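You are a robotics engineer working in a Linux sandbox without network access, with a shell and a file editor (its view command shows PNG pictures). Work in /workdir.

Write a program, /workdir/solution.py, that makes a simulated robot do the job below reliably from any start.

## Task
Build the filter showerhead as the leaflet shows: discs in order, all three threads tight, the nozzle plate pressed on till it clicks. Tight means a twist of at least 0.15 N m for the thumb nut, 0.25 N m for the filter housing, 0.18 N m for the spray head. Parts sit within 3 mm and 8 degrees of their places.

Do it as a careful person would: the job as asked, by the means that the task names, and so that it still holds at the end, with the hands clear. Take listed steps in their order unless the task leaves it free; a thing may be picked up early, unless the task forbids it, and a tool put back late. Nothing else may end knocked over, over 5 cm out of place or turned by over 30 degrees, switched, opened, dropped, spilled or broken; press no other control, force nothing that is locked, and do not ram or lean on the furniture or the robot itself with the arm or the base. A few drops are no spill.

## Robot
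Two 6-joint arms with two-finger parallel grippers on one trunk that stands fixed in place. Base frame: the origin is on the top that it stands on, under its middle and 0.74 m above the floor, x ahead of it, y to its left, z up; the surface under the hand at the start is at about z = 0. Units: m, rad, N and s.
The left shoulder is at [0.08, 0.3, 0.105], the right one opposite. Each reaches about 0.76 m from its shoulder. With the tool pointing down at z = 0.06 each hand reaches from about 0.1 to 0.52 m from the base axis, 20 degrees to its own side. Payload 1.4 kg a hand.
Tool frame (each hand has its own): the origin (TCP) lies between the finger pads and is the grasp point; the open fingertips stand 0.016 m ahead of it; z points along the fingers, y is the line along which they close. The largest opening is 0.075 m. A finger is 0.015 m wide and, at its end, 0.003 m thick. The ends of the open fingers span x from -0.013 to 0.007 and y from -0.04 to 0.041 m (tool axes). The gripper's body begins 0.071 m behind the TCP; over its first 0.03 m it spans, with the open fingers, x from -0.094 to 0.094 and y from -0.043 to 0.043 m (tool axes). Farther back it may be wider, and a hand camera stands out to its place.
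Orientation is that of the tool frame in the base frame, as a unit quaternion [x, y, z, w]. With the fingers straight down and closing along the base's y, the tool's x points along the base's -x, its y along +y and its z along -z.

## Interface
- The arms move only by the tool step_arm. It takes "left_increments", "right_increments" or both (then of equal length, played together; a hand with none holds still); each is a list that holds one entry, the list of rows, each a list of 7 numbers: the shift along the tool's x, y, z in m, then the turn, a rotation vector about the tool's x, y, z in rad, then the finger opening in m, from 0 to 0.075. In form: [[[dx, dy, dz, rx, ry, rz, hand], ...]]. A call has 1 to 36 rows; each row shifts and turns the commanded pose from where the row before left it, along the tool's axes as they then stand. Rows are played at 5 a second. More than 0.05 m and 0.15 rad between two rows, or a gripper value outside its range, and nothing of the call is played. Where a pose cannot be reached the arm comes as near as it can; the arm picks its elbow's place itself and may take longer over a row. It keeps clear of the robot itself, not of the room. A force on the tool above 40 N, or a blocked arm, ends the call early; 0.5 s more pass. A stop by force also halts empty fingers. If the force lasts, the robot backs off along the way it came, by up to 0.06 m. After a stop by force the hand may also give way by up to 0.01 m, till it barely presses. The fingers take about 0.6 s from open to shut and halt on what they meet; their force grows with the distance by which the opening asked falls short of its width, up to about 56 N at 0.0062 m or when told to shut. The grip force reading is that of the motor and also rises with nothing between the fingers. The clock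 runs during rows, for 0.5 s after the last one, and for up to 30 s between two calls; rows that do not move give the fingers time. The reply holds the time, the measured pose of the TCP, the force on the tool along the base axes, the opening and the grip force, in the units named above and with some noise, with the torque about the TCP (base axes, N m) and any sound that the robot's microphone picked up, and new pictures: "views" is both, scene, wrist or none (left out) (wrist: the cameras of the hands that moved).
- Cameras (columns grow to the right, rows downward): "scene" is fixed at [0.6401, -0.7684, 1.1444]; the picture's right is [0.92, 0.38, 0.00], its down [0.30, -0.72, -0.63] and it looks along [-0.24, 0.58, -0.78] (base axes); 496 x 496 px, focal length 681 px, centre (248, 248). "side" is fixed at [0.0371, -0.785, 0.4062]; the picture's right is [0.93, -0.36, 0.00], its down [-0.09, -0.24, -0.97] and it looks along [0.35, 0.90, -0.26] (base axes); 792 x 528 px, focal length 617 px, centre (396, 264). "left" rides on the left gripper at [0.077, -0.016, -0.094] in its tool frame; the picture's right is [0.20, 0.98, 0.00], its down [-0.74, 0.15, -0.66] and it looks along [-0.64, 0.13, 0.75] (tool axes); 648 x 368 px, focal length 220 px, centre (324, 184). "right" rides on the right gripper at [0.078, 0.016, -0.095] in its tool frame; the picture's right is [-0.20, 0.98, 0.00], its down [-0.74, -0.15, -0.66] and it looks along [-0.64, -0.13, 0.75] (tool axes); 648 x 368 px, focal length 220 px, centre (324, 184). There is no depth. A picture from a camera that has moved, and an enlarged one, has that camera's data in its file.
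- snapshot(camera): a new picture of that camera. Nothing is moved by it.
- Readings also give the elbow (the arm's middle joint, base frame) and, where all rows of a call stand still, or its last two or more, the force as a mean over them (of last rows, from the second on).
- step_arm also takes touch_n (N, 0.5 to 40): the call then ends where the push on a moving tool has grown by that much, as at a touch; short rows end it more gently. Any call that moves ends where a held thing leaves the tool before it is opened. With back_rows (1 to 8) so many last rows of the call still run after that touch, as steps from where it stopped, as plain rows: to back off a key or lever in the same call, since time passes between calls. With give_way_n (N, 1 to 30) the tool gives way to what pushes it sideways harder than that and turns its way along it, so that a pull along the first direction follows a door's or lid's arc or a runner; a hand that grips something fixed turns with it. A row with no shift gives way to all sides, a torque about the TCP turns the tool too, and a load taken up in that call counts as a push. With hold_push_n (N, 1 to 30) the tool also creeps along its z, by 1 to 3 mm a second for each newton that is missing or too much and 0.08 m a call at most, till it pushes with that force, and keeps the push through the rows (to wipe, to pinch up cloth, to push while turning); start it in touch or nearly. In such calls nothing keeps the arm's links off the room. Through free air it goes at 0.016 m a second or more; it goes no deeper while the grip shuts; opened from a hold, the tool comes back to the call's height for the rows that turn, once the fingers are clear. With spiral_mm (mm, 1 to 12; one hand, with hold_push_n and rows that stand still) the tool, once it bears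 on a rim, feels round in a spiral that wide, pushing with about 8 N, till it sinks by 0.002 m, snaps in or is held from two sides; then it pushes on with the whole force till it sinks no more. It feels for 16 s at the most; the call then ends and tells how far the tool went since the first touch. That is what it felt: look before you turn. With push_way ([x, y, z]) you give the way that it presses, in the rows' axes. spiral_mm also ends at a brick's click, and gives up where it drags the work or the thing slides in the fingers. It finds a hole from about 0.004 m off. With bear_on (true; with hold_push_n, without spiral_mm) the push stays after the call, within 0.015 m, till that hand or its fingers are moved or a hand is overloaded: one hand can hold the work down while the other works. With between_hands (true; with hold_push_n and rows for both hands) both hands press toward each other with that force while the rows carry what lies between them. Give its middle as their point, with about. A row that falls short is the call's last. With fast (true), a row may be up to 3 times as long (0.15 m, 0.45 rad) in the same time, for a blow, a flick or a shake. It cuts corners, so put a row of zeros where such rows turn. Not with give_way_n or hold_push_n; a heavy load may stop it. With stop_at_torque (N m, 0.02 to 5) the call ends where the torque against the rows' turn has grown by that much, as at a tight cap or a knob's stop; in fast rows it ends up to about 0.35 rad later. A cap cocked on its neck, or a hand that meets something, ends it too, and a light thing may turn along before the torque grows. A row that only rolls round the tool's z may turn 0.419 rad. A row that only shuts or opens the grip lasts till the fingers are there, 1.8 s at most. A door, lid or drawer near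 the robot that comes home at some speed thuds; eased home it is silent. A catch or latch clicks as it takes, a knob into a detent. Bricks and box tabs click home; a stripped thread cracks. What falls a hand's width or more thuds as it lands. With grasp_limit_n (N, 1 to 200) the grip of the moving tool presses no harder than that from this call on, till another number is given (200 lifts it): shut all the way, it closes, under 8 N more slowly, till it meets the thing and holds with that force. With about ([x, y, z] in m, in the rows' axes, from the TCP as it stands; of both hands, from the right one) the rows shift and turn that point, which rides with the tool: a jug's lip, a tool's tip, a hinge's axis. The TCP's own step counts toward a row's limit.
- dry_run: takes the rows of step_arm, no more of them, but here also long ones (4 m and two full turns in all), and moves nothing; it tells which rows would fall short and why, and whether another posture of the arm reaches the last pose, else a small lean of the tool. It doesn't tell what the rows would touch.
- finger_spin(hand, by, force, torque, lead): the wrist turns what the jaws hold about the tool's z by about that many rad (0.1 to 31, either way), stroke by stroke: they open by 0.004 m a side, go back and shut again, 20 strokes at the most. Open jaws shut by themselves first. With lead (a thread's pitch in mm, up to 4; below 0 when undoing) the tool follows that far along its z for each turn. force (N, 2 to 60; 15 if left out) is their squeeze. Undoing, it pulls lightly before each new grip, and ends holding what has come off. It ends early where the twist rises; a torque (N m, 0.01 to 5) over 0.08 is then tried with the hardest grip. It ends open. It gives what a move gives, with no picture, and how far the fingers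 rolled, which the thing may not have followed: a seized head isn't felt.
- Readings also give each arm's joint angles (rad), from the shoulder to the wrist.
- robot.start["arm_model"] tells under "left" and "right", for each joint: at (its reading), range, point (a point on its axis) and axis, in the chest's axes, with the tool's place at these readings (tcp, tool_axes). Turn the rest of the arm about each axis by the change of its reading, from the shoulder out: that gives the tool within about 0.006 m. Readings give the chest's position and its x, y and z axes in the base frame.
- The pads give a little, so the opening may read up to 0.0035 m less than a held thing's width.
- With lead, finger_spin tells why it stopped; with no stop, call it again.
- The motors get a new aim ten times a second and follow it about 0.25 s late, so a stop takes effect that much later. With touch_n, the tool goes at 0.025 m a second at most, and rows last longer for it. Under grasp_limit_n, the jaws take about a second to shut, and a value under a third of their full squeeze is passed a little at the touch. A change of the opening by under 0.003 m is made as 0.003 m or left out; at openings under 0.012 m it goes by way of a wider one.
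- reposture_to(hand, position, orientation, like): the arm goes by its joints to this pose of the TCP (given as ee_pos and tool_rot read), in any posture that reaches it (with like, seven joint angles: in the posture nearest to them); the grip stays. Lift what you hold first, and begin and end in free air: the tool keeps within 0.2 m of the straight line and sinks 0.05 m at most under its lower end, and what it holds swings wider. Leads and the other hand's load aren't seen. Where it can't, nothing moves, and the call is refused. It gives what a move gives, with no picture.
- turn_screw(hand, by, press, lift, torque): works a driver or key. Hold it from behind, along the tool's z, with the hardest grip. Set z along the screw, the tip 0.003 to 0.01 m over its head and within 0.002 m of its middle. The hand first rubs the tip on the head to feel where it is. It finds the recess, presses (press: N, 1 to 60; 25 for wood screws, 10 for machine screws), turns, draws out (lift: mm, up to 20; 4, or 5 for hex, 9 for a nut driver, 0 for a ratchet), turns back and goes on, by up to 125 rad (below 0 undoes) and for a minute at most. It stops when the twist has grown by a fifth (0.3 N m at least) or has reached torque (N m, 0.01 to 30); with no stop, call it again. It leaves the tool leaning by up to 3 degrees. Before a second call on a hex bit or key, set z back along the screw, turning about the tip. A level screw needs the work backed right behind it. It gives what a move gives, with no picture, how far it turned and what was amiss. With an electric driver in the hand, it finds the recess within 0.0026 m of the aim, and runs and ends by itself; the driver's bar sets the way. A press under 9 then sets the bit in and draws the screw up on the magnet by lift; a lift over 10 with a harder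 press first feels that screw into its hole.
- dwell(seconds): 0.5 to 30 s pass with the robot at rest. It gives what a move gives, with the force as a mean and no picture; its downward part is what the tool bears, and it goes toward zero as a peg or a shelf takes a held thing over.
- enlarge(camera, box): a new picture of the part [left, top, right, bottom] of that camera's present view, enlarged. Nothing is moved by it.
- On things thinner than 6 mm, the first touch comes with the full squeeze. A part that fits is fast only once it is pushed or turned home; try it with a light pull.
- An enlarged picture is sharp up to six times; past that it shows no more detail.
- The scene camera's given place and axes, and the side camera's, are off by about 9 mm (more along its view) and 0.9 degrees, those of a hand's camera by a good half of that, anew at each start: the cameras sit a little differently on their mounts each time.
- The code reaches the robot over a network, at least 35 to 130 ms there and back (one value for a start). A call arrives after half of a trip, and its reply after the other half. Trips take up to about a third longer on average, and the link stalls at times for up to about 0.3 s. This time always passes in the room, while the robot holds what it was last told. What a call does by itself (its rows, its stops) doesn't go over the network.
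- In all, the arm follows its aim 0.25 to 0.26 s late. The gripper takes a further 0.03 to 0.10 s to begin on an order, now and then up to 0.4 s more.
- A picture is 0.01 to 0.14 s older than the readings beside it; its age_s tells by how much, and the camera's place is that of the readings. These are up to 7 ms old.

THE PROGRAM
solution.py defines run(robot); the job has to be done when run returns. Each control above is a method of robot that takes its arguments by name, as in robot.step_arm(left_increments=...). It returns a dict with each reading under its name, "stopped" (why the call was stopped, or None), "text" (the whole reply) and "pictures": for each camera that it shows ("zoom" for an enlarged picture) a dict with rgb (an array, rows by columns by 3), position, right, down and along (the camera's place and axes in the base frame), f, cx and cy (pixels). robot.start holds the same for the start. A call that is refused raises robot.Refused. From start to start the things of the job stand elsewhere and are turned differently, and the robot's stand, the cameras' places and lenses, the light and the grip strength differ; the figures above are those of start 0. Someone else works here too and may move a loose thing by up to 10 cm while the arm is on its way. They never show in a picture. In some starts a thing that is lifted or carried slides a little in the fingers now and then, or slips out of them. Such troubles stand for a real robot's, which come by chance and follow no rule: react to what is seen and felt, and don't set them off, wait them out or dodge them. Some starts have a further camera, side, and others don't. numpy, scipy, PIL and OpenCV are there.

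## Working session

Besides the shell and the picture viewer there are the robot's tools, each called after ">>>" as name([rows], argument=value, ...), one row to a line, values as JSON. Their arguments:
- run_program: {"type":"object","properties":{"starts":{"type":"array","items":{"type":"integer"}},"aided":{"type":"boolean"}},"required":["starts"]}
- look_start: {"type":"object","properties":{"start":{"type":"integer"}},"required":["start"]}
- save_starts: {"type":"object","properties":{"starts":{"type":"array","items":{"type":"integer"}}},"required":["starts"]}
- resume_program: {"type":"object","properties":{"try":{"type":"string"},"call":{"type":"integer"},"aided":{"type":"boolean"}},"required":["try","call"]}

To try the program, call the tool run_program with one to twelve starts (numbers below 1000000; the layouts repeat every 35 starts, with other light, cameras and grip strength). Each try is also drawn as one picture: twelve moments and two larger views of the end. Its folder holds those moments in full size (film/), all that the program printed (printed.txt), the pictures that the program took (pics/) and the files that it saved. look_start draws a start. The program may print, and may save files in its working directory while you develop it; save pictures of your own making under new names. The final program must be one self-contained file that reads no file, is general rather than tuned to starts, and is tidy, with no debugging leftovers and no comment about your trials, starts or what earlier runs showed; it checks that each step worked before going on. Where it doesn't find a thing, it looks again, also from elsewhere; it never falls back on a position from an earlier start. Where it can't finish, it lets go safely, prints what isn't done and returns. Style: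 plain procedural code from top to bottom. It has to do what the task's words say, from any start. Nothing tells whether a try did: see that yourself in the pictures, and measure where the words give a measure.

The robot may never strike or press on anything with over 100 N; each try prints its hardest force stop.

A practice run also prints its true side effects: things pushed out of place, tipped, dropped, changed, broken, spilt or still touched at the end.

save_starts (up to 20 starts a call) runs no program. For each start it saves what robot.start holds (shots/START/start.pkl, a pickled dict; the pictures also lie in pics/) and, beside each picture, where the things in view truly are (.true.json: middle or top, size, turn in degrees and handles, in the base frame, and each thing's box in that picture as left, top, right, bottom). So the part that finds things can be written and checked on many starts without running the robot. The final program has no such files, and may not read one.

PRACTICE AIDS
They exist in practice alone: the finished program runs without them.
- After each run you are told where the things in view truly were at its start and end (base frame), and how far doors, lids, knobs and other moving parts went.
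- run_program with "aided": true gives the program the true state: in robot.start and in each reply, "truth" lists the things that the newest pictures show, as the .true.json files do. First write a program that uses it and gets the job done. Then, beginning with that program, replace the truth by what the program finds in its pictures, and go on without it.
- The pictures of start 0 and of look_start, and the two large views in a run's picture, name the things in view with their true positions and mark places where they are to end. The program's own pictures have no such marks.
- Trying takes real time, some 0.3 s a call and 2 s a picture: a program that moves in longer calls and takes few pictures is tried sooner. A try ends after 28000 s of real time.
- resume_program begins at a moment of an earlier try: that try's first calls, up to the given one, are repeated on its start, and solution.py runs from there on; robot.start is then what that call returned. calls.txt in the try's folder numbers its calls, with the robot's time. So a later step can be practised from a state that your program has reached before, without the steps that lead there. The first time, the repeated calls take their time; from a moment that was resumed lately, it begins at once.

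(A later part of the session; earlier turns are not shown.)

```bash
cd /workdir; cat src/a_arm.py src/b_move.py
```

```text
import cv2
import numpy as np
from scipy.optimize import least_squares
from scipy.spatial.distance import cdist
from scipy.spatial.transform import Rotation

SIDE = {"left": 1, "right": -1}
OTHER = {"left": "right", "right": "left"}
UP = np.array([0.0, 0.0, 1.0])
WIDE = 0.075

# The six joints of an arm: their ranges, their stiffness, the lag that friction gives them, and a raised resting posture.
LOW = np.array([-2.583, -0.9, 0.42, -1.536, -1.536, -2.059])
HIGH = np.array([3.019, 2.059, 3.054, 1.536, 1.536, 2.059])
STIFF = np.array([80, 80, 80, 10, 10, 10])
LAG = np.array([0.004, 0.012, 0.012, 0.011, 0.006, 0.006])
REST = np.array([0.0, -0.55, 1.75, 1.3, 0.0, 0.0])
AXES = (2, 1, 1, 1, 0, 2)
LINKS = np.array([[0.02, 0, 0], [0, 0, 0.264], [-0.06, 0, 0.245], [0, 0, 0.074], [0, 0, 0], [0.044, 0, 0.1663]])
MAST = np.array([(0, 0, 0.01, 0.055)] + [(-0.3 * max(z - 0.1, 0), 0, z, 0.04) for z in np.arange(0.06, 0.7, 0.04)])

# What makes an arm differ from its readings: joint zeros, joint sag per N m, shift and turn of its foot,
# shift and turn of its camera. The usual value and the spread of each.
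ZERO, SAG, FOOT, LEAN, MOUNT, SKEW = slice(0, 6), slice(6, 12), slice(12, 15), slice(15, 18), slice(18, 21), slice(21, 24)
USUAL = np.r_[np.zeros(6), 0, 0.001, 0.002, 0.008, 0.027, 0, 0, 0, 0.008, 0, -0.008, 0, np.zeros(6)]
SPREAD = np.r_[0.015, 0.02, 0.02, 0.06, 0.035, 0.035, 1e-6, 0.0005, 0.001, 0.003, 0.008, 1e-6,
               [0.015] * 3, [0.009] * 3, [0.007] * 3, [0.008] * 3]

state = {}
errors = {}
aim = {}
opening = {}
load = {}
things = {}
held = {}
built = []
tried = []


class Trouble(Exception):
    """A step that did not work."""


class Slip(Trouble):
    """A part that left the fingers."""


# ---------------------------------------------------------------- geometry

def norm(v):
    return np.linalg.norm(v, axis=-1)


def unit(v):
    return v / (norm(v)[..., None] + 1e-12)


def rot(vector):
    return Rotation.from_rotvec(vector).as_matrix()


def rotvec(matrix):
    return Rotation.from_matrix(matrix).as_rotvec()


def turn(axis, angle):
    """Turns about the x, y or z axis, for one angle or an array of them."""
    angle = np.asarray(angle, float)
    matrix = np.zeros(angle.shape + (3, 3))
    i, j = (axis + 1) % 3, (axis + 2) % 3
    matrix[..., axis, axis] = 1
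    matrix[..., i, i] = matrix[..., j, j] = np.cos(angle)
    matrix[..., j, i] = np.sin(angle)
    matrix[..., i, j] = -np.sin(angle)
    return matrix


def apply(matrix, vector):
    return (matrix @ np.asarray(vector)[..., None])[..., 0]


def tool_axes(heading, tilt):
    """The fingers close level; they point down at tilt 0 and rise toward the heading."""
    return turn(2, heading) @ turn(1, np.pi - np.asarray(tilt))


def foot(hand):
    return np.array([0.06, 0.3 * SIDE[hand], 0.105])


def bearing(hand, point):
    way = point - foot(hand)
    return np.arctan2(way[1], way[0])


# ---------------------------------------------------------------- the arms

def chain(hand, q):
    """The places of the joints followed by the TCP, and the axes of each link."""
    points, frames = [np.broadcast_to(foot(hand), q.shape[:-1] + (3,))], [np.eye(3)]
    for j in range(6):
        frames.append(frames[-1] @ turn(AXES[j], q[..., j]))
        points.append(points[-1] + frames[-1] @ LINKS[j])
    return points, frames[1:]


def forward(hand, q):
    points, frames = chain(hand, q)
    return points[6], frames[5]


def jacobian(hand, q):
    """How the TCP shifts and the tool turns with each joint, one row a joint."""
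    points, frames = chain(hand, q)
    axes = np.array([frames[j][:, AXES[j]] for j in range(6)])
    return np.c_[np.cross(axes, points[6] - np.array(points[:6])), axes]


def inverse(hand, p, axes):
    """Joint angles for tool poses; the elbow comes out straight where they are too far."""
    wrist = p - axes @ LINKS[5] - foot(hand)
    swing = np.arctan2(wrist[..., 1], wrist[..., 0])
    local = turn(2, -swing) @ axes
    pitch = (np.arctan2(local[..., 0, 2], local[..., 2, 2]) + 1) % (2 * np.pi) - 1
    out = norm(wrist[..., :2]) - 0.02 - 0.074 * np.sin(pitch)
    up = wrist[..., 2] - 0.074 * np.cos(pitch)
    a, b = 0.264, norm(LINKS[2])
    bend = np.arccos(np.clip((out ** 2 + up ** 2 - a * a - b * b) / (2 * a * b), -1, 1))
    shoulder = np.arctan2(out, up) - np.arctan2(b * np.sin(bend), a + b * np.cos(bend))
    elbow = bend + np.arctan2(0.06, 0.245)
    return np.stack([swing, shoulder, elbow, pitch - shoulder - elbow, -np.arcsin(np.clip(local[..., 1, 2], -1, 1)),
                     np.arctan2(local[..., 1, 0], local[..., 1, 1])], -1)


def weight_torque(hand, q):
    """The torque that the arm's own weight puts on each joint."""
    points, frames = chain(hand, q)
    masses = [(1, 1.47, (points[1] + points[2]) / 2), (2, 0.98, (points[2] + points[3]) / 2),
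              (3, 0.47, (points[3] + points[4]) / 2), (5, 0.9, points[4] + 0.053 * frames[5][..., 2])]
    torque = np.zeros(q.shape)
    for j in range(1, 5):
        lever = sum(mass * (middle - points[j]) for link, mass, middle in masses if link >= j)
        axis = frames[j][..., AXES[j]]
        torque[..., j] = 9.81 * (lever[..., 0] * axis[..., 1] - lever[..., 1] * axis[..., 0])
    return torque


def true_joints(hand, q, e):
    return q + e[ZERO] + e[SAG] * weight_torque(hand, q)


def true_pose(hand, q, e=None):
    """Where the tool really is at these joint readings."""
    e = errors[hand] if e is None else e
    p, axes = forward(hand, true_joints(hand, q, e))
    lean = rot(e[LEAN])
    return foot(hand) + e[FOOT] + (p - foot(hand)) @ lean.T, lean @ axes


def joints_for(hand, p, axes):
    """The joint readings at which the tool really is at this pose."""
    e = errors[hand]
    lean = rot(e[LEAN])
    q = inverse(hand, foot(hand) + (p - foot(hand) - e[FOOT]) @ lean, lean.T @ axes) - e[ZERO]
    return q - e[SAG] * weight_torque(hand, q)


def slack(q):
    """How far the joints are from the ends of their ranges, and the elbow from being stretched."""
    return np.minimum((q - LOW) * [1, 1, 0.5, 1, 1, 1], HIGH - q).min(-1)


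def reading(hand, name):
    return np.array(state["reply"][f"{hand}_{name}"])


def joints(hand):
    j, s = reading(hand, "joint angles"), SIDE[hand]
    q = np.array([-s * j[0], j[1], j[3], j[4], -s * (j[5] - np.pi / 2), -s * j[6]])
    fine = inverse(hand, reading(hand, "ee_pos"), forward(hand, q)[1])
    return fine if np.abs(fine - q).max() < 0.01 else q


def pose(hand):
    return true_pose(hand, joints(hand))


def width(hand):
    return float(reading(hand, "gripper_width"))


# ---------------------------------------------------------------- moving

def command(name, **arguments):
    reply = getattr(state["robot"], name)(**arguments)
    if "left_ee_pos" in reply:
        state["reply"] = reply
    return reply


def rows_to(hand, p, axes, least=1):
    """Rows that take the commanded pose to this one, rounded as the robot rounds them."""
    p0, axes0 = aim[hand]
    count = max(least, int(norm(p - p0) / 0.048) + 1, int(norm(rotvec(axes0.T @ axes)) / 0.145) + 1)
    rows = []
    for left in range(count, 0, -1):
        shift, spin = np.round((p - p0) @ axes0 / left, 4), np.round(rotvec(axes0.T @ axes) / left, 4)
        p0, axes0 = p0 + axes0 @ shift, axes0 @ rot(spin)
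        rows.append([*shift.tolist(), *spin.tolist(), opening[hand]])
    aim[hand] = p0, axes0
    return rows


def still(hand, count):
    return [[0.0] * 6 + [opening[hand]]] * count


def rebase(hand):
    """Makes the commanded pose the measured one, so that it is known again."""
    aim[hand] = forward(hand, joints(hand))
    try:
        command("reposture_to", hand=hand, position=reading(hand, "ee_pos").tolist(),
                orientation=reading(hand, "tool_rot").tolist(), like=reading(hand, "joint angles").tolist())
    except state["robot"].Refused:
        pass


def send(hand, rows, **options):
    """Plays rows and tells whether they ran to their end."""
    for first in range(0, len(rows), 36):
        reply = command("step_arm", **{f"{hand}_increments": [rows[first:first + 36]]}, **options)
        if reply["stopped"] or "out of reach" in reply["text"] or "commanded pose" in reply["text"]:
            for each in SIDE:
                rebase(each)
            if len(load[hand]) and "left the tool" in reply["text"]:
                raise Slip(f"the {held['name']} slipped out of the fingers")
            return False
    return True


def follow(hand, path, rest=0, push=0.0, **options):
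    """Goes through these joint readings, one row each, leading every joint by its lag and bearing down with a push in N."""
    path = np.vstack([joints(hand), path])
    lead, rows = inverse(hand, *aim[hand]) - path[0], []
    for before, q, force in zip(path, path[1:], np.broadcast_to(push, len(path) - 1)):
        lead = np.clip(lead + 4 * (q - before), -LAG, LAG)
        rows += rows_to(hand, *forward(hand, q + lead - force * jacobian(hand, q)[:, 2] / STIFF))
    return send(hand, rows + still(hand, rest), **options)


def settle(hand, p, axes, tolerance=0.0005, tries=10):
    """Nudges the joints through their friction till the tool is at this pose; the last bit is left to the wrist."""
    goal, weights = joints_for(hand, p, axes), np.array([1, 1, 0.4])
    if norm(p - pose(hand)[0]) > 0.004 or np.abs(goal - joints(hand)).max() > 0.04:
        glide(hand, p, axes, 0.004)
    for count in range(tries):
        q, (at, turned) = joints(hand), pose(hand)
        off, askew, allowed = (p - at) * weights, norm(rotvec(turned.T @ axes)), tolerance * (1 + count / tries)
        if norm(off) < allowed and askew < 0.02:
            return True
        wrist = jacobian(hand, q)[3:5, :3] * weights
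        trim = np.linalg.lstsq(wrist.T, off, rcond=None)[0]
        miss = np.r_[0, 0, 0, trim, 0] if norm(off - trim @ wrist) < 0.8 * allowed and askew + norm(trim) < 0.02 else goal - q
        way = np.sign(miss) * (abs(miss) > 0.0007)
        lead = way * (np.maximum(way * (inverse(hand, *aim[hand]) - q), 0.7 * LAG) + abs(miss))
        if not send(hand, rows_to(hand, *forward(hand, q + np.clip(lead, -0.04, 0.04)), 3) + still(hand, 1)):
            break
    return False


def line(start, end, step):
    """Tool poses at even steps along a straight line."""
    spin = rotvec(start[1].T @ end[1])
    count = int(max(norm(end[0] - start[0]) / step, norm(spin) / (5 * step))) + 1
    part = np.arange(1, count + 1)[:, None] / count
    return start[0] + part * (end[0] - start[0]), start[1] @ rot(part * spin)


def glide(hand, p, axes, step=0.012, **options):
    """Moves the tool along a straight line."""
    return follow(hand, joints_for(hand, *line(pose(hand), (p, axes), step)), **options)


def sink(hand, p, axes, depth=0.012):
    """Lowers the tool to a pose or onto what holds it up; over the last depth, each short move makes up for the one before."""
    left = np.clip(pose(hand)[0][2] - p[2] - 0.002, 0, depth)
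    out = unit((p - foot(hand)) * [1, 1, 0])
    across = np.cross(UP, out)
    free, gaps = glide(hand, p + left * UP, axes, 0.003), []
    while free:
        off = p - pose(hand)[0]
        gaps.append(-off[2])
        if gaps[-1] < 0.0006 or (len(gaps) > 8 and gaps[-9] - gaps[-1] < 0.0015):
            break
        step = np.clip(min(left, gaps[-1]), 0.0008, 0.0015)
        left = min(left, gaps[-1]) - step
        shift = 0.6 * (off @ out) * out + (abs(off @ across) > 0.0005) * (off @ across) * across - step * UP
        free = send(hand, rows_to(hand, aim[hand][0] + shift, aim[hand][1]))
    state["gaps"] = np.round(np.array(gaps) * 1000, 1)  # dev


def fingers(hand, to, force=200, step=1.0):
    """Opens or shuts the fingers, by steps of at least the given size if there is one."""
    gaps = np.linspace(width(hand), to, int(abs(to - width(hand)) / step) + 1)[1:-1]
    opening[hand] = round(float(to), 4)
    send(hand, [[0.0] * 6 + [round(gap, 4)] for gap in gaps.tolist()] + still(hand, 2), grasp_limit_n=force)
```

```bash
cd /workdir; cat src/c_plan.py src/d_see.py src/e_match.py
```

```text
# ---------------------------------------------------------------- keeping clear of things

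def hand_balls(hand, gap):
    """Balls (x, y, z, radius) that cover the fingers, the gripper and its camera, in tool axes."""
    balls = []
    for s in (1, -1):
        for z, xs, out, radius in ((0.011, (0.002, -0.008), 0.0, 0.005), (-0.005, (0.001, -0.018), 0.004, 0.007),
                                   (-0.025, (-0.002, -0.02, -0.035), 0.008, 0.01),
                                   (-0.048, (-0.005, -0.03, -0.055, -0.078, -0.095), 0.011, 0.014)):
            balls += [(x, s * (gap / 2 + out), z, radius) for x in xs]
        balls += [(0.002, s * (gap / 2 + out), z, radius) for out, z, radius in ((0.003, 0.002, 0.006), (0.006, -0.014, 0.008), (0.013, -0.036, 0.01), (0.019, -0.05, 0.011), (0.01, -0.064, 0.011))]
    balls += [(x, y, -0.076, 0.019) for x in (-0.012, -0.047, -0.083) for y in (-0.027, 0, 0.027)]
    balls += [(-0.044, 0, z, 0.036) for z in (-0.1, -0.135, -0.17)]
    balls += [(x, -0.14 * SIDE[hand] * (x + 0.044), -0.105, radius)
              for x, radius in ((0, 0.013), (0.025, 0.013), (0.05, 0.013), (0.085, 0.016))]
    return np.array(balls)


def arm_balls(hand, q, gap, carried=()):
    """Middles and radii of balls that cover an arm (the first ten), its hand and what it carries."""
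    points, frames = chain(hand, true_joints(hand, q, errors[hand]))
    knee = points[2] + frames[2] @ [-0.06, 0, 0.03]
    arm = [points[1] + part * (points[2] - points[1]) for part in (0.3, 0.55, 0.8, 1)]
    arm += [knee + part * (points[3] - knee) for part in (0, 0.25, 0.5, 0.75, 1)]
    arm.append(points[4] + frames[3] @ [-0.06, 0, 0])
    balls = np.vstack([hand_balls(hand, gap), *carried])
    middles = np.concatenate([np.stack(arm, -2), points[6][..., None, :] + balls[:, :3] @ np.swapaxes(frames[5], -1, -2)], -2)
    return foot(hand) + errors[hand][FOOT] + (middles - foot(hand)) @ rot(errors[hand][LEAN]).T, np.r_[[0.045] * 9, 0.04, balls[:, 3]]


def post(p, radius, top, half=(0, 0), yaw=0.0):
    """An obstacle: a rectangle on the table, widened by a radius, up to a height."""
    return p[0], p[1], radius, top, *half, np.cos(yaw), np.sin(yaw)


def beside(points, posts):
    """How far points lie beside each post, seen from above."""
    x, y = points[..., None, 0] - posts[:, 0], points[..., None, 1] - posts[:, 1]
    along, across = abs(x * posts[:, 6] + y * posts[:, 7]) - posts[:, 4], abs(y * posts[:, 6] - x * posts[:, 7]) - posts[:, 5]
    return np.hypot(np.maximum(along, 0), np.maximum(across, 0)) + np.minimum(np.maximum(along, across), 0) - posts[:, 2]


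def obstacles(*ignored):
    plates = [post(foot(hand) + errors[hand][FOOT], 0, 0.022, (0.038, 0.102)) for hand in SIDE]
    return np.array(plates + [row for name, thing in things.items() if name not in ignored for row in thing["posts"]])


def rooms(hand, q, posts, gap, carried=(), floor=0.0):
    """The room between each ball of an arm and the floor, the posts and the robot; the fingertips may reach the floor."""
    middles, radii = arm_balls(hand, q, gap, carried)
    across = beside(middles, posts)
    above = middles[..., None, 2] - posts[:, 3]
    room = np.where((across > 0) & (above > 0), np.hypot(across, above), np.maximum(across, above)).min(-1)
    room = np.minimum(room, middles[..., 2] - floor + 0.01 * (radii < 0.009))
    others, sizes = arm_balls(OTHER[hand], joints(OTHER[hand]), opening[OTHER[hand]], load[OTHER[hand]])
    fixed = np.vstack([np.c_[others, sizes + 0.012], MAST, [(*foot(OTHER[hand])[:2], z, 0.07) for z in (0.02, 0.09)]])
    room = np.minimum(room, (cdist(middles.reshape(-1, 3), fixed[:, :3]) - fixed[:, 3]).min(-1).reshape(room.shape))
    own = np.concatenate([middles[..., :3, :], np.broadcast_to(foot(hand) - [[0, 0, 0.08], [0, 0, 0.01]], q.shape[:-1] + (2, 3))], -2)
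    room[..., 10:] = np.minimum(room[..., 10:], norm(middles[..., 10:, None, :] - own[..., None, :, :]).min(-1) - 0.06)
    return room - radii, radii < 0.009


def clearance(hand, q, posts, floor=0.0):
    return rooms(hand, q, posts, opening[hand], load[hand], floor)[0].min(-1)


def awkwardness(hand, p, axes, posts, gap):
    """How near joint ends and obstacles come along runs of tool poses: 0 if they are far, infinite if they are met."""
    q = joints_for(hand, p, np.broadcast_to(axes, p.shape + (3,)))
    ease = np.zeros(p.shape[:-2] + (3,))
    ease[..., 0] = slack(q).min(-1) / 0.25
    able = ease[..., 0] > 0.15
    if able.any():
        room, tips = rooms(hand, q[able], posts, gap)
        ease[able, 1:] = np.c_[room[..., ~tips].min((-1, -2)) / 0.02, room[..., tips].min((-1, -2)) / 0.008 + 0.2]
    return np.where(ease.min(-1) > 0.15, (np.maximum(1 - ease, 0) ** 2).sum(-1), np.inf)


def route(a, b, room):
    """Joint postures from a to b with free straight moves between them; None if none is found."""
    ends = np.array([a, b])
    tight = room(ends) - 0.003

    def free(x, y):
        q = np.linspace(x, y, int(np.abs(y - x).max() / 0.04) + 3)
        need = np.minimum(0.025, (tight + 0.06 * np.abs(q[:, None] - ends).max(-1)).min(-1))
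        return (room(q) > need).all()

    if free(a, b):
        return [a, b]
    dice, trees = np.random.RandomState(1), [[[a]], [[b]]]
    for count in range(900):
        tree, rest = trees[count % 2], trees[1 - count % 2]
        middle = a + (b - a) * dice.rand()
        wish = np.clip(middle + 0.4 * dice.rand() * (REST - middle) * [0, 1, 1, 1, 0, 0] + 0.4 * dice.randn(6), LOW + 0.08, HIGH - 0.08)
        branch = min(tree, key=lambda path: np.abs(path[-1] - wish).sum())
        q = branch[-1] + (wish - branch[-1]) * min(1, dice.choice([0.2, 0.6]) / np.abs(wish - branch[-1]).max())
        if not free(branch[-1], q):
            continue
        tree.append(branch + [q])
        meeting = min(rest, key=lambda path: np.abs(path[-1] - q).sum())
        if free(meeting[-1], q):
            path = (tree[-1] + meeting[::-1])[::1 - 2 * (count % 2)]
            short, i = [a], 0
            while i < len(path) - 1:
                i = next(j for j in range(len(path) - 1, i, -1) if j == i + 1 or free(path[i], path[j]))
                short.append(path[i])
            return short
    return None


def travel(hand, q):
    """Takes an arm to a posture on a way that touches nothing."""
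    for _ in range(3):
        if np.abs(joints(hand) - q).max() < 0.03 and abs(width(hand) - opening[hand]) * (not len(load[hand])) < 0.003:
            return
        posts = obstacles(*[held["name"]] if len(load[hand]) else [])
        corners = route(joints(hand), q, lambda x: clearance(hand, x, posts, 0.05))
        if corners is None:
            raise Trouble(f"no free way for the {hand} arm")
        path = []
        for a, b in zip(corners, corners[1:]):
            p, axes = forward(hand, np.linspace(a, b, 11))
            spin = norm(rotvec(np.swapaxes(axes[:-1], 1, 2) @ axes[1:])).max()
            count = int(10 * max(norm(np.diff(p, axis=0)).max() / 0.038, spin / 0.12, np.abs(b - a).max() / 1.5)) + 1
            part = np.r_[0.4, np.arange(1, count), count - 0.4, count] / count if count > 1 else np.array([0.5, 1])
            path += list(a + part[:, None] * (b - a))
        if follow(hand, path, rest=1) and np.abs(joints(hand) - q).max() < 0.05:
            return
        rebase(hand)
    raise Trouble(f"the {hand} arm was stopped on its way")


# ---------------------------------------------------------------- pictures

def camera_axes(picture):
    return Rotation.from_matrix(np.array([picture["right"], picture["down"], picture["along"]]).T).as_matrix()


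def camera_at(hand, p, axes, e=None):
    """The place and axes of a hand's camera for a tool pose."""
    e = errors[hand] if e is None else e
    offset, mounted = state["mount"][hand]
    return p + axes @ (offset + e[MOUNT]), axes @ rot(e[SKEW]) @ mounted


def view_of(hand, picture):
    """A hand camera's picture, with the joint readings at which it was taken."""
    return placed({"hand": hand, "q": joints(hand), "gap": width(hand), "other": (joints(OTHER[hand]), width(OTHER[hand])),
                   "rgb": np.asarray(picture["rgb"]),
                   "f": picture["f"], "c": np.array([picture["cx"], picture["cy"]]) - 0.5})


def placed(view):
    """Sets where the camera really was, by the present knowledge of the arm."""
    view["p"], view["R"] = camera_at(view["hand"], *true_pose(view["hand"], view["q"]))
    return view


def project(view, points):
    local = (points - view["p"]) @ view["R"]
    return view["c"] + view["f"] * local[..., :2] / np.maximum(local[..., 2:], 1e-3)


def rays(view, pixels):
    flat = (np.asarray(pixels) - view["c"]) / view["f"]
    return unit(np.concatenate([flat, np.ones(flat.shape[:-1] + (1,))], -1) @ view["R"].T)


def snapshot(hand):
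    return view_of(hand, command("snapshot", camera=hand)["pictures"][hand])


def close_up(hand, point, radius):
    """An enlarged picture of what lies within a radius of a point."""
    f, size = state["lens"][hand]
    p, axes = camera_at(hand, *pose(hand))
    local = (point - p) @ axes
    depth = max(local[2], 0.03)
    half = np.clip(f * radius * norm(local) / depth ** 2, size[1] / 12, size[1] / 2) * size / size[1]
    corner = np.clip(size / 2 + f * local[:2] / depth - half, 0, size - 2 * half)
    box = [int(v) for v in (*corner, *(corner + 2 * half))]
    return view_of(hand, command("enlarge", camera=hand, box=box)["pictures"]["zoom"])


def begin(robot):
    """Takes in the robot's first readings."""
    state.update(robot=robot, reply=robot.start, mount={}, lens={})
    for hand in SIDE:
        errors[hand], opening[hand], load[hand] = USUAL.copy(), WIDE, ()
        aim[hand] = p, axes = forward(hand, joints(hand))
        picture = robot.start["pictures"][hand]
        state["mount"][hand] = (np.array(picture["position"]) - p) @ axes, axes.T @ camera_axes(picture)
        state["lens"][hand] = picture["f"], np.array(np.shape(picture["rgb"])[1::-1])


# ---------------------------------------------------------------- matching outlines of round things

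def frame(axis):
    """Axes whose z is the given one."""
    x = unit(np.cross([0, 1, 0] if abs(axis[1]) < 0.9 else [1, 0, 0], axis))
    return np.array([x, np.cross(axis, x), axis]).T


def hidden(shape, points, eye):
    """Which points the round body with this profile (radius, height) hides from the eye."""
    a, b = shape[:-1], shape[1:]
    way, far = unit(eye - points), norm(eye - points)[:, None]
    x, y, z, dx, dy, dz = (column[:, None] for column in (*points.T, *way.T))
    flat = np.abs(b[:, 1] - a[:, 1]) < 1e-6
    with np.errstate(all="ignore"):
        t = (a[flat, 1] - z) / dz
        r = np.hypot(x + t * dx, y + t * dy)
        covered = ((t > 0.0007) & (t < far) & ((r - a[flat, 0]) * (r - b[flat, 0]) < 0)).any(1)
        a, b = a[~flat], b[~flat]
        slope = (b[:, 0] - a[:, 0]) / (b[:, 1] - a[:, 1])
        r, dr = a[:, 0] - 2e-5 + slope * (z - a[:, 1]), slope * dz
        square, linear = dx * dx + dy * dy - dr * dr, x * dx + y * dy - r * dr
        root = np.sqrt(linear * linear - square * (x * x + y * y - r * r))
        for t in ((root - linear) / square, (-root - linear) / square):
            covered |= ((t > 0.0007) & (t < far) & ((z + t * dz - a[:, 1]) * (z + t * dz - b[:, 1]) < 0)).any(1)
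    return covered


def outline(shape, eye, gap):
    """Points on the visible rims and flanks of a round body, and the way the line runs at each."""
    points, ways = [], []
    for i, (r, z, sharp) in enumerate(shape):
        if r > 0:
            angle = np.linspace(0, 2 * np.pi, max(16, int(2 * np.pi * r / gap)), endpoint=False)
            out = eye[0] * np.cos(angle) + eye[1] * np.sin(angle) - r
            facing = [dz * out > dr * (eye[2] - z) for dr, dz, _ in np.diff(shape[max(i - 1, 0):i + 2], axis=0)]
            angle = angle[(facing[0] != facing[-1]) | (sharp > 0)]
            points.append(np.c_[r * np.cos(angle), r * np.sin(angle), 0 * angle + z])
            ways.append(np.c_[-np.sin(angle), np.cos(angle), 0 * angle])
    for (r0, z0, _), (r1, z1, _) in zip(shape, shape[1:]):
        cosine = (r0 + (r1 - r0) * (eye[2] - z0) / (z1 - z0)) / norm(eye[:2]) if z1 - z0 > 0.0012 else 1
        if abs(cosine) < 1:
            count = max(2, int((z1 - z0) / gap))
            for angle in np.arctan2(eye[1], eye[0]) + np.array([1, -1]) * np.arccos(cosine):
                a, b = (np.array([r * np.cos(angle), r * np.sin(angle), z]) for r, z in ((r0, z0), (r1, z1)))
                points.append(a + (np.arange(count)[:, None] + 0.5) / count * (b - a))
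                ways.append(np.tile(unit(b - a), (count, 1)))
    points, ways = np.vstack(points), np.vstack(ways)
    seen = ~hidden(shape, points, eye)
    return points[seen], ways[seen]


def inside(view, pixels, border=3):
    return ((pixels > border) & (pixels < np.array(view["rgb"].shape[1::-1]) - 1 - border)).all(-1)


def behind_robot(view, points, trim):
    """Which points the robot, made a little thinner, hides from a view."""
    if "robot" not in view:
        hand = view["hand"]
        own = np.column_stack(arm_balls(hand, view["q"], view["gap"]))[np.r_[:10, 10 + np.flatnonzero(hand_balls(hand, WIDE)[:, 2] > -0.09)]]
        view["robot"] = np.vstack([own, np.column_stack(arm_balls(OTHER[hand], *view["other"])), MAST * [1, 1, 1, 0.8],
                                   [(*foot(h)[:2], z, 0.04) for h in SIDE for z in (0.045, 0.105)]]) - [*view["p"], 0]
    middles, radii = view["robot"][:, :3], view["robot"][:, 3] - trim
    along = unit(points - view["p"]) @ middles.T
    return ((along > 0) & (along < norm(points - view["p"])[..., None]) & (norm(middles) ** 2 - along ** 2 < radii ** 2)).any(-1)


def contour(view, thing):
    """The outline of a round thing, flattened along its dent if it has one: its points from its foot, and their normals in the picture."""
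    shape, p, axes, dent = thing["shape"], thing["p"], frame(thing["axis"]), thing.get("dent", np.zeros(3))
    eye = (view["p"] - p) @ axes
    if not inside(view, project(view, p + shape[:, 1:2] * thing["axis"]), -view["f"] * 0.04 / norm(eye)).any():
        return np.zeros((0, 3)), np.zeros((0, 2))
    points, ways = np.array(outline(shape, eye, max(2.5 * norm(eye) / view["f"], 0.0006))) @ axes.T @ (np.eye(3) - np.outer(unit(dent), dent))
    pixels = project(view, p + points)
    along = unit(project(view, p + points + 1e-4 * ways) - pixels)
    seen = inside(view, pixels) & ~behind_robot(view, p + points, 0.001)
    if "tower" in view:
        seen &= ~hidden(view["tower"]["shape"], p + points - view["tower"]["p"], view["p"] - view["tower"]["p"])
    return points[seen], np.c_[along[:, 1], -along[:, 0]][seen]


def sample(image, pixels, how=cv2.INTER_LINEAR):
    grid = np.clip(pixels, -9, 9999).reshape(-1, pixels.shape[-2], 2).astype(np.float32)
    values = cv2.remap(image, grid, None, how, borderMode=cv2.BORDER_REPLICATE)
    return values.reshape(pixels.shape[:-1] + image.shape[2:])


def soft(view):
    if "soft" not in view:
        view["soft"] = cv2.GaussianBlur(np.sqrt(view["rgb"].astype(np.float32) / 255), (0, 0), 0.7)
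    return view["soft"]


def best_shift(view, pixels, normals, reach):
    """The shift, of up to about so many pixels, that lays an outline best on edges that run its way."""
    if "grain" not in view:
        x, y = (cv2.Sobel(soft(view), -1, k, 1 - k) / 8 for k in (1, 0))
        view["grain"] = np.dstack([(x * x - y * y).sum(-1), (2 * x * y).sum(-1)]) / ((x * x + y * y).sum(-1, keepdims=True) + 1e-4)
    grain = cv2.GaussianBlur(view["grain"], (0, 0), reach / 22)
    shifts = np.stack(np.meshgrid(*[np.linspace(-reach, reach, 31)] * 2), -1).reshape(-1, 2)
    doubled = np.c_[normals[:, 0] ** 2 - normals[:, 1] ** 2, 2 * normals[:, 0] * normals[:, 1]]
    scores = np.einsum("snk,nk->s", sample(grain, shifts[:, None] + pixels), doubled)
    return shifts[(scores * (1 - 0.25 * (norm(shifts) / reach) ** 2)).argmax()]


def edges(view, pixels, normals, reach):
    """The clearest edge near each pixel along its normal, and how much to trust it."""
    steps = np.arange(-reach - 1, reach + 1.01, 0.5)
    across = pixels[:, None] + steps[:, None] * normals[:, None]
    along = np.c_[-normals[:, 1], normals[:, 0]][:, None]
    strip = sum(sample(soft(view), across + k * along, cv2.INTER_CUBIC) for k in (-1.5, 0, 1.5)) / 3
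    slope = norm(np.gradient(strip, 0.5, axis=1))
    peaks = (slope[:, 1:-1] >= slope[:, :-2]) & (slope[:, 1:-1] > slope[:, 2:])
    best = (peaks * np.sqrt(slope[:, 1:-1]) * np.exp(-0.5 * (steps[1:-1] / reach) ** 2)).argmax(1) + 1
    a, b, c = (slope[np.arange(len(pixels)), best + k] for k in (-1, 0, 1))
    offset = np.where(peaks.any(1), steps[best] + 0.25 * (a - c) / np.minimum(a - 2 * b + c, -1e-9), 0)
    return pixels + offset[:, None] * normals, peaks.any(1) * np.clip(b / 0.03, 0, 1)
```

```bash
cd /workdir; cat src/f_colour.py src/g_calib.py src/h_find.py
```

```text
# ---------------------------------------------------------------- colours

# Lightness, redness and yellowness (see tint), and how much each may differ.
COLOURS = {"table": ((4.9, 0.015, 0.01), (0.45, 0.055, 0.05)), "pale": ((5.25, 0.16, 0.1), (0.35, 0.05, 0.045)),
           "black": ((3.75, 0.2, 0.15), (0.5, 0.15, 0.2)), "red": ((4.55, 0.9, 0.4), (0.45, 0.32, 0.15)),
           "orange": ((4.85, 0.58, 0.58), (0.35, 0.13, 0.13)), "yellow": ((4.9, 0.29, 0.85), (0.45, 0.1, 0.27)),
           "green": ((5.05, -0.01, 0.27), (0.45, 0.06, 0.09)), "blue": ((4.6, -0.33, -0.42), (0.5, 0.14, 0.14)),
           "wood": ((5.05, 0.29, 0.34), (0.4, 0.07, 0.09))}


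def pixel_grid(view, step):
    rows, columns = view["rgb"].shape[:2]
    return np.stack(np.meshgrid(np.arange(step // 2, columns, step), np.arange(step // 2, rows, step)), -1)


def on_level(view, pixels, z):
    """Where the rays through these pixels meet a level plane."""
    way = rays(view, pixels)
    return view["p"] + way * ((z - view["p"][2]) / np.minimum(way[..., 2:], -1e-3))


def open_view(view):
    """A mask of the pixels in which the robot itself does not show."""
    if "open" not in view:
        met = behind_robot(view, view["p"] + rays(view, pixel_grid(view, 4)), 0)
        view["open"] = cv2.resize(1 - met.astype(np.float32), view["rgb"].shape[1::-1]) > 0.9
    return view["open"]


def logs(view):
    r, g, b = np.moveaxis(np.log(cv2.GaussianBlur(view["rgb"].astype(np.float32), (0, 0), 0.7) + 10), -1, 0)
    return np.dstack([(r + g + b) / 3, r - g, g - b])


def find_cast(views):
    """A camera's colour cast, from the bluest part of the table."""
    some = np.vstack([logs(view)[4::8, 4::8][norm(on_level(view, pixel_grid(view, 8), 0)[..., :2] - [0.3, 0]) < 0.5] for view in views])
    some = some[some[:, 0] > 4.5]
    low, high = np.percentile(some[:, 1] + some[:, 2], [3, 25])
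    state["cast", views[0]["hand"]] = np.median(some[abs(some[:, 1] + some[:, 2] - (low + high) / 2) < (high - low) / 2], 0) * [0, 1, 1]


def tint(view):
    """Each pixel's lightness, redness and yellowness as logarithms, the last two counted from the table's."""
    return logs(view) - state["cast", view["hand"]].astype(np.float32)


def painted(view, colour):
    """For each pixel, how much it is of a colour and whether it can be seen at all, from 0 to 200."""
    if colour not in view:
        t = tint(view)
        odds = {name: np.exp(-0.5 * (((t - np.float32(mean)) / np.float32(spread)) ** 2).sum(-1)) for name, (mean, spread) in COLOURS.items()}
        total = 0.1 + sum(odds.values())
        likes = {name: 1.1 * odd / total for name, odd in odds.items()}
        slope = np.sqrt(sum(cv2.Sobel(t[..., 0], -1, k, 1 - k) ** 2 for k in (0, 1)))
        likes["edge"] = cv2.GaussianBlur(np.clip(slope / 0.3 - 0.15, 0, 1), (0, 0), 1)
        seen = 200 * np.pad(open_view(view)[1:-1, 1:-1], 1).astype(np.float32)
        view.update({name: np.dstack([like * seen + 0.5, seen]).astype(np.uint8) for name, like in likes.items()})
    return view[colour]


def filtered(view, colour):
    """The view with all but one colour blanked for the search for edges."""
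    like = painted(view, colour)[..., :1] / np.float32(200)
    return {**{key: value for key, value in view.items() if key != "grain"}, "soft": like * soft(view) + 0.7 * (1 - like)}


def share(views, colour, points):
    """How much of a colour the views show at each of these points."""
    total = sum(sample(painted(view, colour), project(view, points)).astype(np.float32) for view in views)
    return total[..., 0] / (total[..., 1] + 20)


def blobs(view):
    """The middles and colours of the round patches that the table surrounds."""
    t = tint(view)
    things = cv2.morphologyEx(((norm(t[..., 1:]) > 0.16) | (t[..., 0] < 4.2) | ~open_view(view)).astype(np.uint8),
                              cv2.MORPH_OPEN, np.ones((3, 3), np.uint8))
    found = []
    for border in cv2.findContours(things, cv2.RETR_LIST, cv2.CHAIN_APPROX_NONE)[0]:
        pixels = border[:, 0]
        if len(pixels) < 20 or not inside(view, pixels, 1).all() or not open_view(view)[pixels[:, 1], pixels[:, 0]].all():
            continue
        (_, radius), middle = cv2.minEnclosingCircle(on_level(view, pixels, 0.007)[:, :2].astype(np.float32)), pixels.mean(0)
        area, hull = cv2.contourArea(border), cv2.contourArea(cv2.convexHull(border))
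        ring = (middle + 0.7 * (pixels - middle)).astype(int)
        if 0.005 < radius < 0.05 and area > 0.9 * hull and things[ring[:, 1], ring[:, 0]].mean() > 0.8:
            found.append((middle, np.median(t[ring[:, 1], ring[:, 0]], 0)))
    return found


# ---------------------------------------------------------------- learning how the arms really stand

def tip_corners(gap):
    return np.array([[0.007, s * (gap / 2 + 0.0015), 0.016] for s in (1, -1)])


def find_tips(views):
    """The pixels of the two fingertips, which stay in place while the background changes."""
    grey = np.median([view["rgb"].mean(-1, dtype=np.float32) for view in views], 0).astype(np.float32)
    fine = cv2.resize(grey, None, fx=5, fy=5, interpolation=cv2.INTER_CUBIC)
    dark = fine < (np.percentile(grey, 10) + np.percentile(grey, 50)) / 2
    labels = cv2.connectedComponents(dark.astype(np.uint8))[1]
    rows, columns = np.nonzero(labels == np.bincount(labels[dark]).argmax())
    p, axes = true_pose(views[0]["hand"], views[0]["q"])
    guesses = project(views[0], p + tip_corners(views[0]["gap"]) @ axes.T)[:, 0]
    tips = []
    for guess in guesses:
        side = (columns / 5 - guesses.mean()) * (guess - guesses.mean()) > 0
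        top = np.sort(rows[side])[12]
        tips.append([columns[side & (rows < top + 9)].mean() / 5 - 0.4, top / 5 - 0.7])
    state["tips", views[0]["hand"]] = views[0], np.array(tips)


def softened(miss, scale):
    """Misses whose squares grow only slowly beyond a scale."""
    return np.sign(miss) * scale * np.sqrt(np.log1p((miss / scale) ** 2))


def cameras(views):
    return np.array([view["p"] for view in views]), np.array([view["R"] for view in views])


def calibrate(views, misses, more=()):
    """Finds the arms' errors, and more unknowns, that make the misses seen from these views least."""
    hands = np.array([view["hand"] for view in views])
    q = np.array([view["q"] for view in views])

    def total(x):
        p, axes, rest = np.zeros((len(q), 3)), np.zeros((len(q), 3, 3)), [x[:48]]
        for hand, e in zip(SIDE, USUAL + SPREAD * x[:48].reshape(2, 24)):
            p[hands == hand], axes[hands == hand] = camera_at(hand, *true_pose(hand, q[hands == hand], e), e)
            view, tips = state["tips", hand]
            offset, mounted = camera_at(hand, np.zeros(3), np.eye(3), e)
            rest.append(6 * (project(dict(view, p=offset, R=mounted), tip_corners(view["gap"])) - tips).ravel())
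        return np.concatenate([misses(x[48:], p, axes), *rest])

    x = least_squares(total, np.concatenate([(errors[hand] - USUAL) / SPREAD for hand in SIDE] + [more]), max_nfev=6).x
    errors.update(zip(SIDE, USUAL + SPREAD * x[:48].reshape(2, 24)))
    for view in views:
        placed(view)
    return x[48:]


def calibrate_roughly(views):
    """Makes the views agree on where the coloured patches lie, whatever they are."""
    calibrate(views, lambda *_: [])
    spots = [(i, np.r_[(pixel - view["c"]) / view["f"], 1], colour) for i, view in enumerate(views) for pixel, colour in blobs(view)]
    if len(spots) < 10:
        raise Trouble("too little is seen on the table")
    index, ways, colours = (np.array(column) for column in zip(*spots))
    a, b = np.nonzero((index[:, None] < index) & (norm((colours[:, None] - colours) * [0.4, 1, 1]) < 0.25))

    def apart(p, axes):
        way = apply(axes[index], ways)
        ground = p[index] + way * (0.01 - p[index, 2:]) / np.minimum(way[:, 2:], -0.1)
        return (ground[a] - ground[b])[:, :2]

    for reach in (0.1, 0.04, 0.015):
        near = norm(apart(*cameras(views))) < reach
        a, b = a[near], b[near]
        calibrate(views, lambda _, p, axes: softened(apart(p, axes).ravel(), reach / 5) / 0.003)


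# ---------------------------------------------------------------- measuring where things are

def refine(things, views, reaches=(3, 2, 1), arms=False):
    """Shifts and tilts things, each by about its play, till their outlines lie on the edges in the views.

    The reaches, in mm, say how far off an edge may be in each round. With arms, the arms' errors are learnt too."""
    first = np.array([[thing["p"], thing["axis"]] for thing in things])
    play = np.array([thing["play"] for thing in things])
    frames = np.array([frame(axis) for axis in first[:, 1]])
    x = np.zeros(5 * len(things))

    def moves(x):
        x = x.reshape(-1, 5)
        return x[:, :3] * play[:, [0, 0, 1]], rot(apply(frames[:, :, :2], x[:, 3:] * play[:, 2:]))

    for reach in reaches:
        turns, found = moves(x)[1], []
        for k, thing in enumerate(things):
            for i, view in enumerate(views):
                points, normals = contour(view, thing)
                if len(points) > 5:
                    pixels = max(1.5, reach / 1000 * view["f"] / norm(view["p"] - thing["p"]))
                    at = project(view, thing["p"] + points)
                    if pixels > 8:
                        edge, trust = edges(view, at + best_shift(view, at, normals, pixels), normals, 3 + pixels / 8)
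                    else:
                        edge, trust = edges(view, at, normals, pixels)
                    weight = np.sqrt(trust * 10000 / view["f"] / (len(points) + 30))
                    found.append(np.c_[np.tile([k, i, view["f"], max(0.5, pixels / 4)], (len(points), 1)), points @ turns[k], normals, edge - view["c"], weight, trust])
        if not found:
            return np.zeros(len(things))
        found = np.vstack(found)
        (k, i), (f, scale), (weight, trust) = found[:, :2].T.astype(int), found[:, 2:4].T, found[:, 11:].T

        def off_edge(x, p, axes):
            shifts, turns = moves(x)
            local = np.einsum("ni,nij->nj", (first[:, 0] + shifts)[k] + np.einsum("nij,nj->ni", turns[k], found[:, 4:7]) - p[i], axes[i])
            return ((f[:, None] * local[:, :2] / local[:, 2:] - found[:, 9:11]) * found[:, 7:9]).sum(1)

        def misses(x, p, axes):
            return np.r_[weight * softened(off_edge(x, p, axes), scale), x]

        x = calibrate(views, misses, x) if arms else least_squares(misses, x, args=cameras(views), max_nfev=8).x
        for thing, (p, axis), shift, turned in zip(things, first, *moves(x)):
            thing.update(p=p + shift, axis=turned @ axis)
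    on_edge = trust * np.exp(-(off_edge(x, *cameras(views)) / (1.5 * scale)) ** 2)
    return np.bincount(k, on_edge, len(things)) / (np.bincount(k, minlength=len(things)) + 10)


# ---------------------------------------------------------------- finding things by their colours

def hoop(radius, z, count=12):
    angle = np.linspace(0, 2 * np.pi, count, endpoint=False) + 100 * radius
    return np.c_[radius * np.cos(angle), radius * np.sin(angle), np.full(count, z)] / 1000


def dots(xs, ys, z):
    return np.array([(x, y, z) for x in xs for y in ys]) / 1000


def fringe(x, y, z):
    return np.vstack([dots((-x, x), (-0.7 * y, 0, 0.7 * y), z), dots((-0.8 * x, -0.3 * x, 0.3 * x, 0.8 * x), (-y, y), z)])


def patch(colour, radius, z, hole=True):
    """The marks of a round patch: its colour inside the rim, not outside or in its hole, and table around it."""
    return [(np.vstack([hoop(0.6 * radius, z, 6), hoop(0.85 * radius, z)]), colour, 0.8 if hole else 0.5),
            (hoop(1.2 * radius + 2, z), colour, -0.8), (hoop(2, z - 2, 3), colour, -0.3 if hole else 0.3),
            (hoop(1.2 * radius + 12, 0, 8), "table", 0.2)]


# What each kind of thing shows as it lies about: points (mm), their colour and their weight.
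MARKS = {
    "pale": patch("pale", 23, 10), "copper": patch("yellow", 23, 13), "carbon": patch("black", 23, 13),
    "clay": patch("orange", 23, 13), "zeolite": patch("green", 23, 13), "nut": patch("blue", 14, 11),
    "plate": patch("pale", 29, 13, False), "head": patch("pale", 25, 62, False),
    "limiter": [(hoop(3, 14, 6), "yellow", 0.8), (hoop(13, 12, 6), "yellow", -1), (hoop(16, 5, 6), "table", 0.2)],
    "seal": [(hoop(27.5, 20, 24), "red", 1.3), (hoop(20, 20), "red", -1)],
    "washer": [(hoop(8.7, 20), "black", 1.5), (hoop(15, 20), "black", -1), (hoop(22, 8), "wood", 0.3)],
    "board": [(np.vstack([fringe(66, 36, 8), dots((20,), (-20, 20), 8)]), "wood", 0.7), (fringe(75, 45, 8), "wood", -0.7),
              (hoop(27.5, 20) - [0.024, 0, 0], "red", 0.4)],
    "block": [(fringe(46, 36, 28), "wood", 0.5), (hoop(17, 74), "pale", 0.3),
              (np.vstack([fringe(47, 37, 15), dots((-65, -57, 57, 65), (-6, 6), 2)]), "table", -0.5),
              (np.vstack([dots((-63, 63), (-32, -22, 22, 32), 0), dots((-40, -15, 15, 40), (-52, 52), 10)]), "table", 0.7)],
    "housing": [(dots((-35, -15, 5, 25, 40), (-29, 29), 29), "edge", 0.5),
                (np.vstack([dots((-65, -48, 50), (-20, 20), 50), dots((-65, -48, 50), (0,), 58)]), "edge", 0.4),
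                (np.vstack([dots((-61, -53, 49), (-14, 0, 14), 55), dots((58,), (0,), 36)]), "table", -0.7),
                (np.vstack([dots((-50, -20, 10, 40), (-43, 43), 29), dots((-15, 0, 15), (-10, 10), 40)]), "edge", -0.5),
                (np.vstack([dots((-50, -20, 10, 40), (-45, 45), 29), dots((63,), (-24, 24), 29)]), "table", 0.7)],
    "leaflet": [(np.vstack([dots(range(-195, 200, 39), (-95 + z / 2,), z) for z in (20, 100, 200)]), "pale", 0.3),
                (np.vstack([dots(range(-175, 180, 25), (-95 + z / 2,), z) for z in (45, 110, 175)]), "edge", 0.6),
                (dots(range(-195, 200, 39), (-115,), 0), "table", 0.3), (dots((-225, 225), (-95, -80, -65), 0), "table", 0.3)],
}


def tipped(poses):
    """The axes of poses given as x, y, z, a tilt about x and y, and a turn about z."""
    return rot(poses[..., 3:] * [1, 1, 0]) @ turn(2, poses[..., 5])


def likeness(kind, views, poses):
    """How well a kind of thing at each of these poses explains the views; about 1 at best."""
    if len(poses) > 5000:
        return np.concatenate([likeness(kind, views, some) for some in np.array_split(poses, len(poses) // 5000 + 1)])
    score, axes = 0, np.swapaxes(tipped(poses), 1, 2)
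    for points, colour, weight in MARKS[kind]:
        score = score + weight * share(views, colour, poses[:, None, :3] + points @ axes).mean(-1)
    return score


def improve(kind, views, start, spread, count=150):
    """The best pose near this one and its likeness, by ever closer trials."""
    dice, best = np.random.RandomState(0), start[None]
    for shrink in 0.7 ** np.arange(7):
        poses = np.vstack([best, best[dice.randint(len(best), size=count)] + shrink * dice.randn(count, 6) * spread])
        scores = likeness(kind, views, poses)
        best = poses[np.argsort(-scores)[:count // 20]]
    return best[0], scores.max()


def candidates(kind, views, middle, reach, posts, count):
    """The likeliest poses for a kind of thing within reach of a point, clear of the posts."""
    size = norm(MARKS[kind][0][0][:, :2]).max()
    step, turns = np.clip(size / 4, 0.003, 0.04), 24 if size > 0.04 else 1
    places = np.stack(np.meshgrid(*[np.arange(-reach, reach, step)] * 2), -1).reshape(-1, 2)
    places = places[norm(places) < reach] + middle[:2]
    places = places[beside(places, posts).min(1) > min(size / 2, 0.015)]
    if not len(places):
        return []
    poses = np.vstack([np.c_[places, np.zeros((len(places), 3)), np.full(len(places), yaw)] for yaw in np.arange(turns) * 2 * np.pi / turns])
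    scores, found = likeness(kind, views, poses), []
    for _ in range(min(count, len(poses))):
        best = poses[scores.argmax()]
        scores[(norm(poses[:, :2] - best[:2]) < 0.03) & (np.cos(poses[:, 5] - best[5]) > 0.7)] = -9
        found.append(improve(kind, views, best, np.array([step / 2, step / 2, 0, 0, 0, 0.15 * (turns > 1)])))
    return found
```

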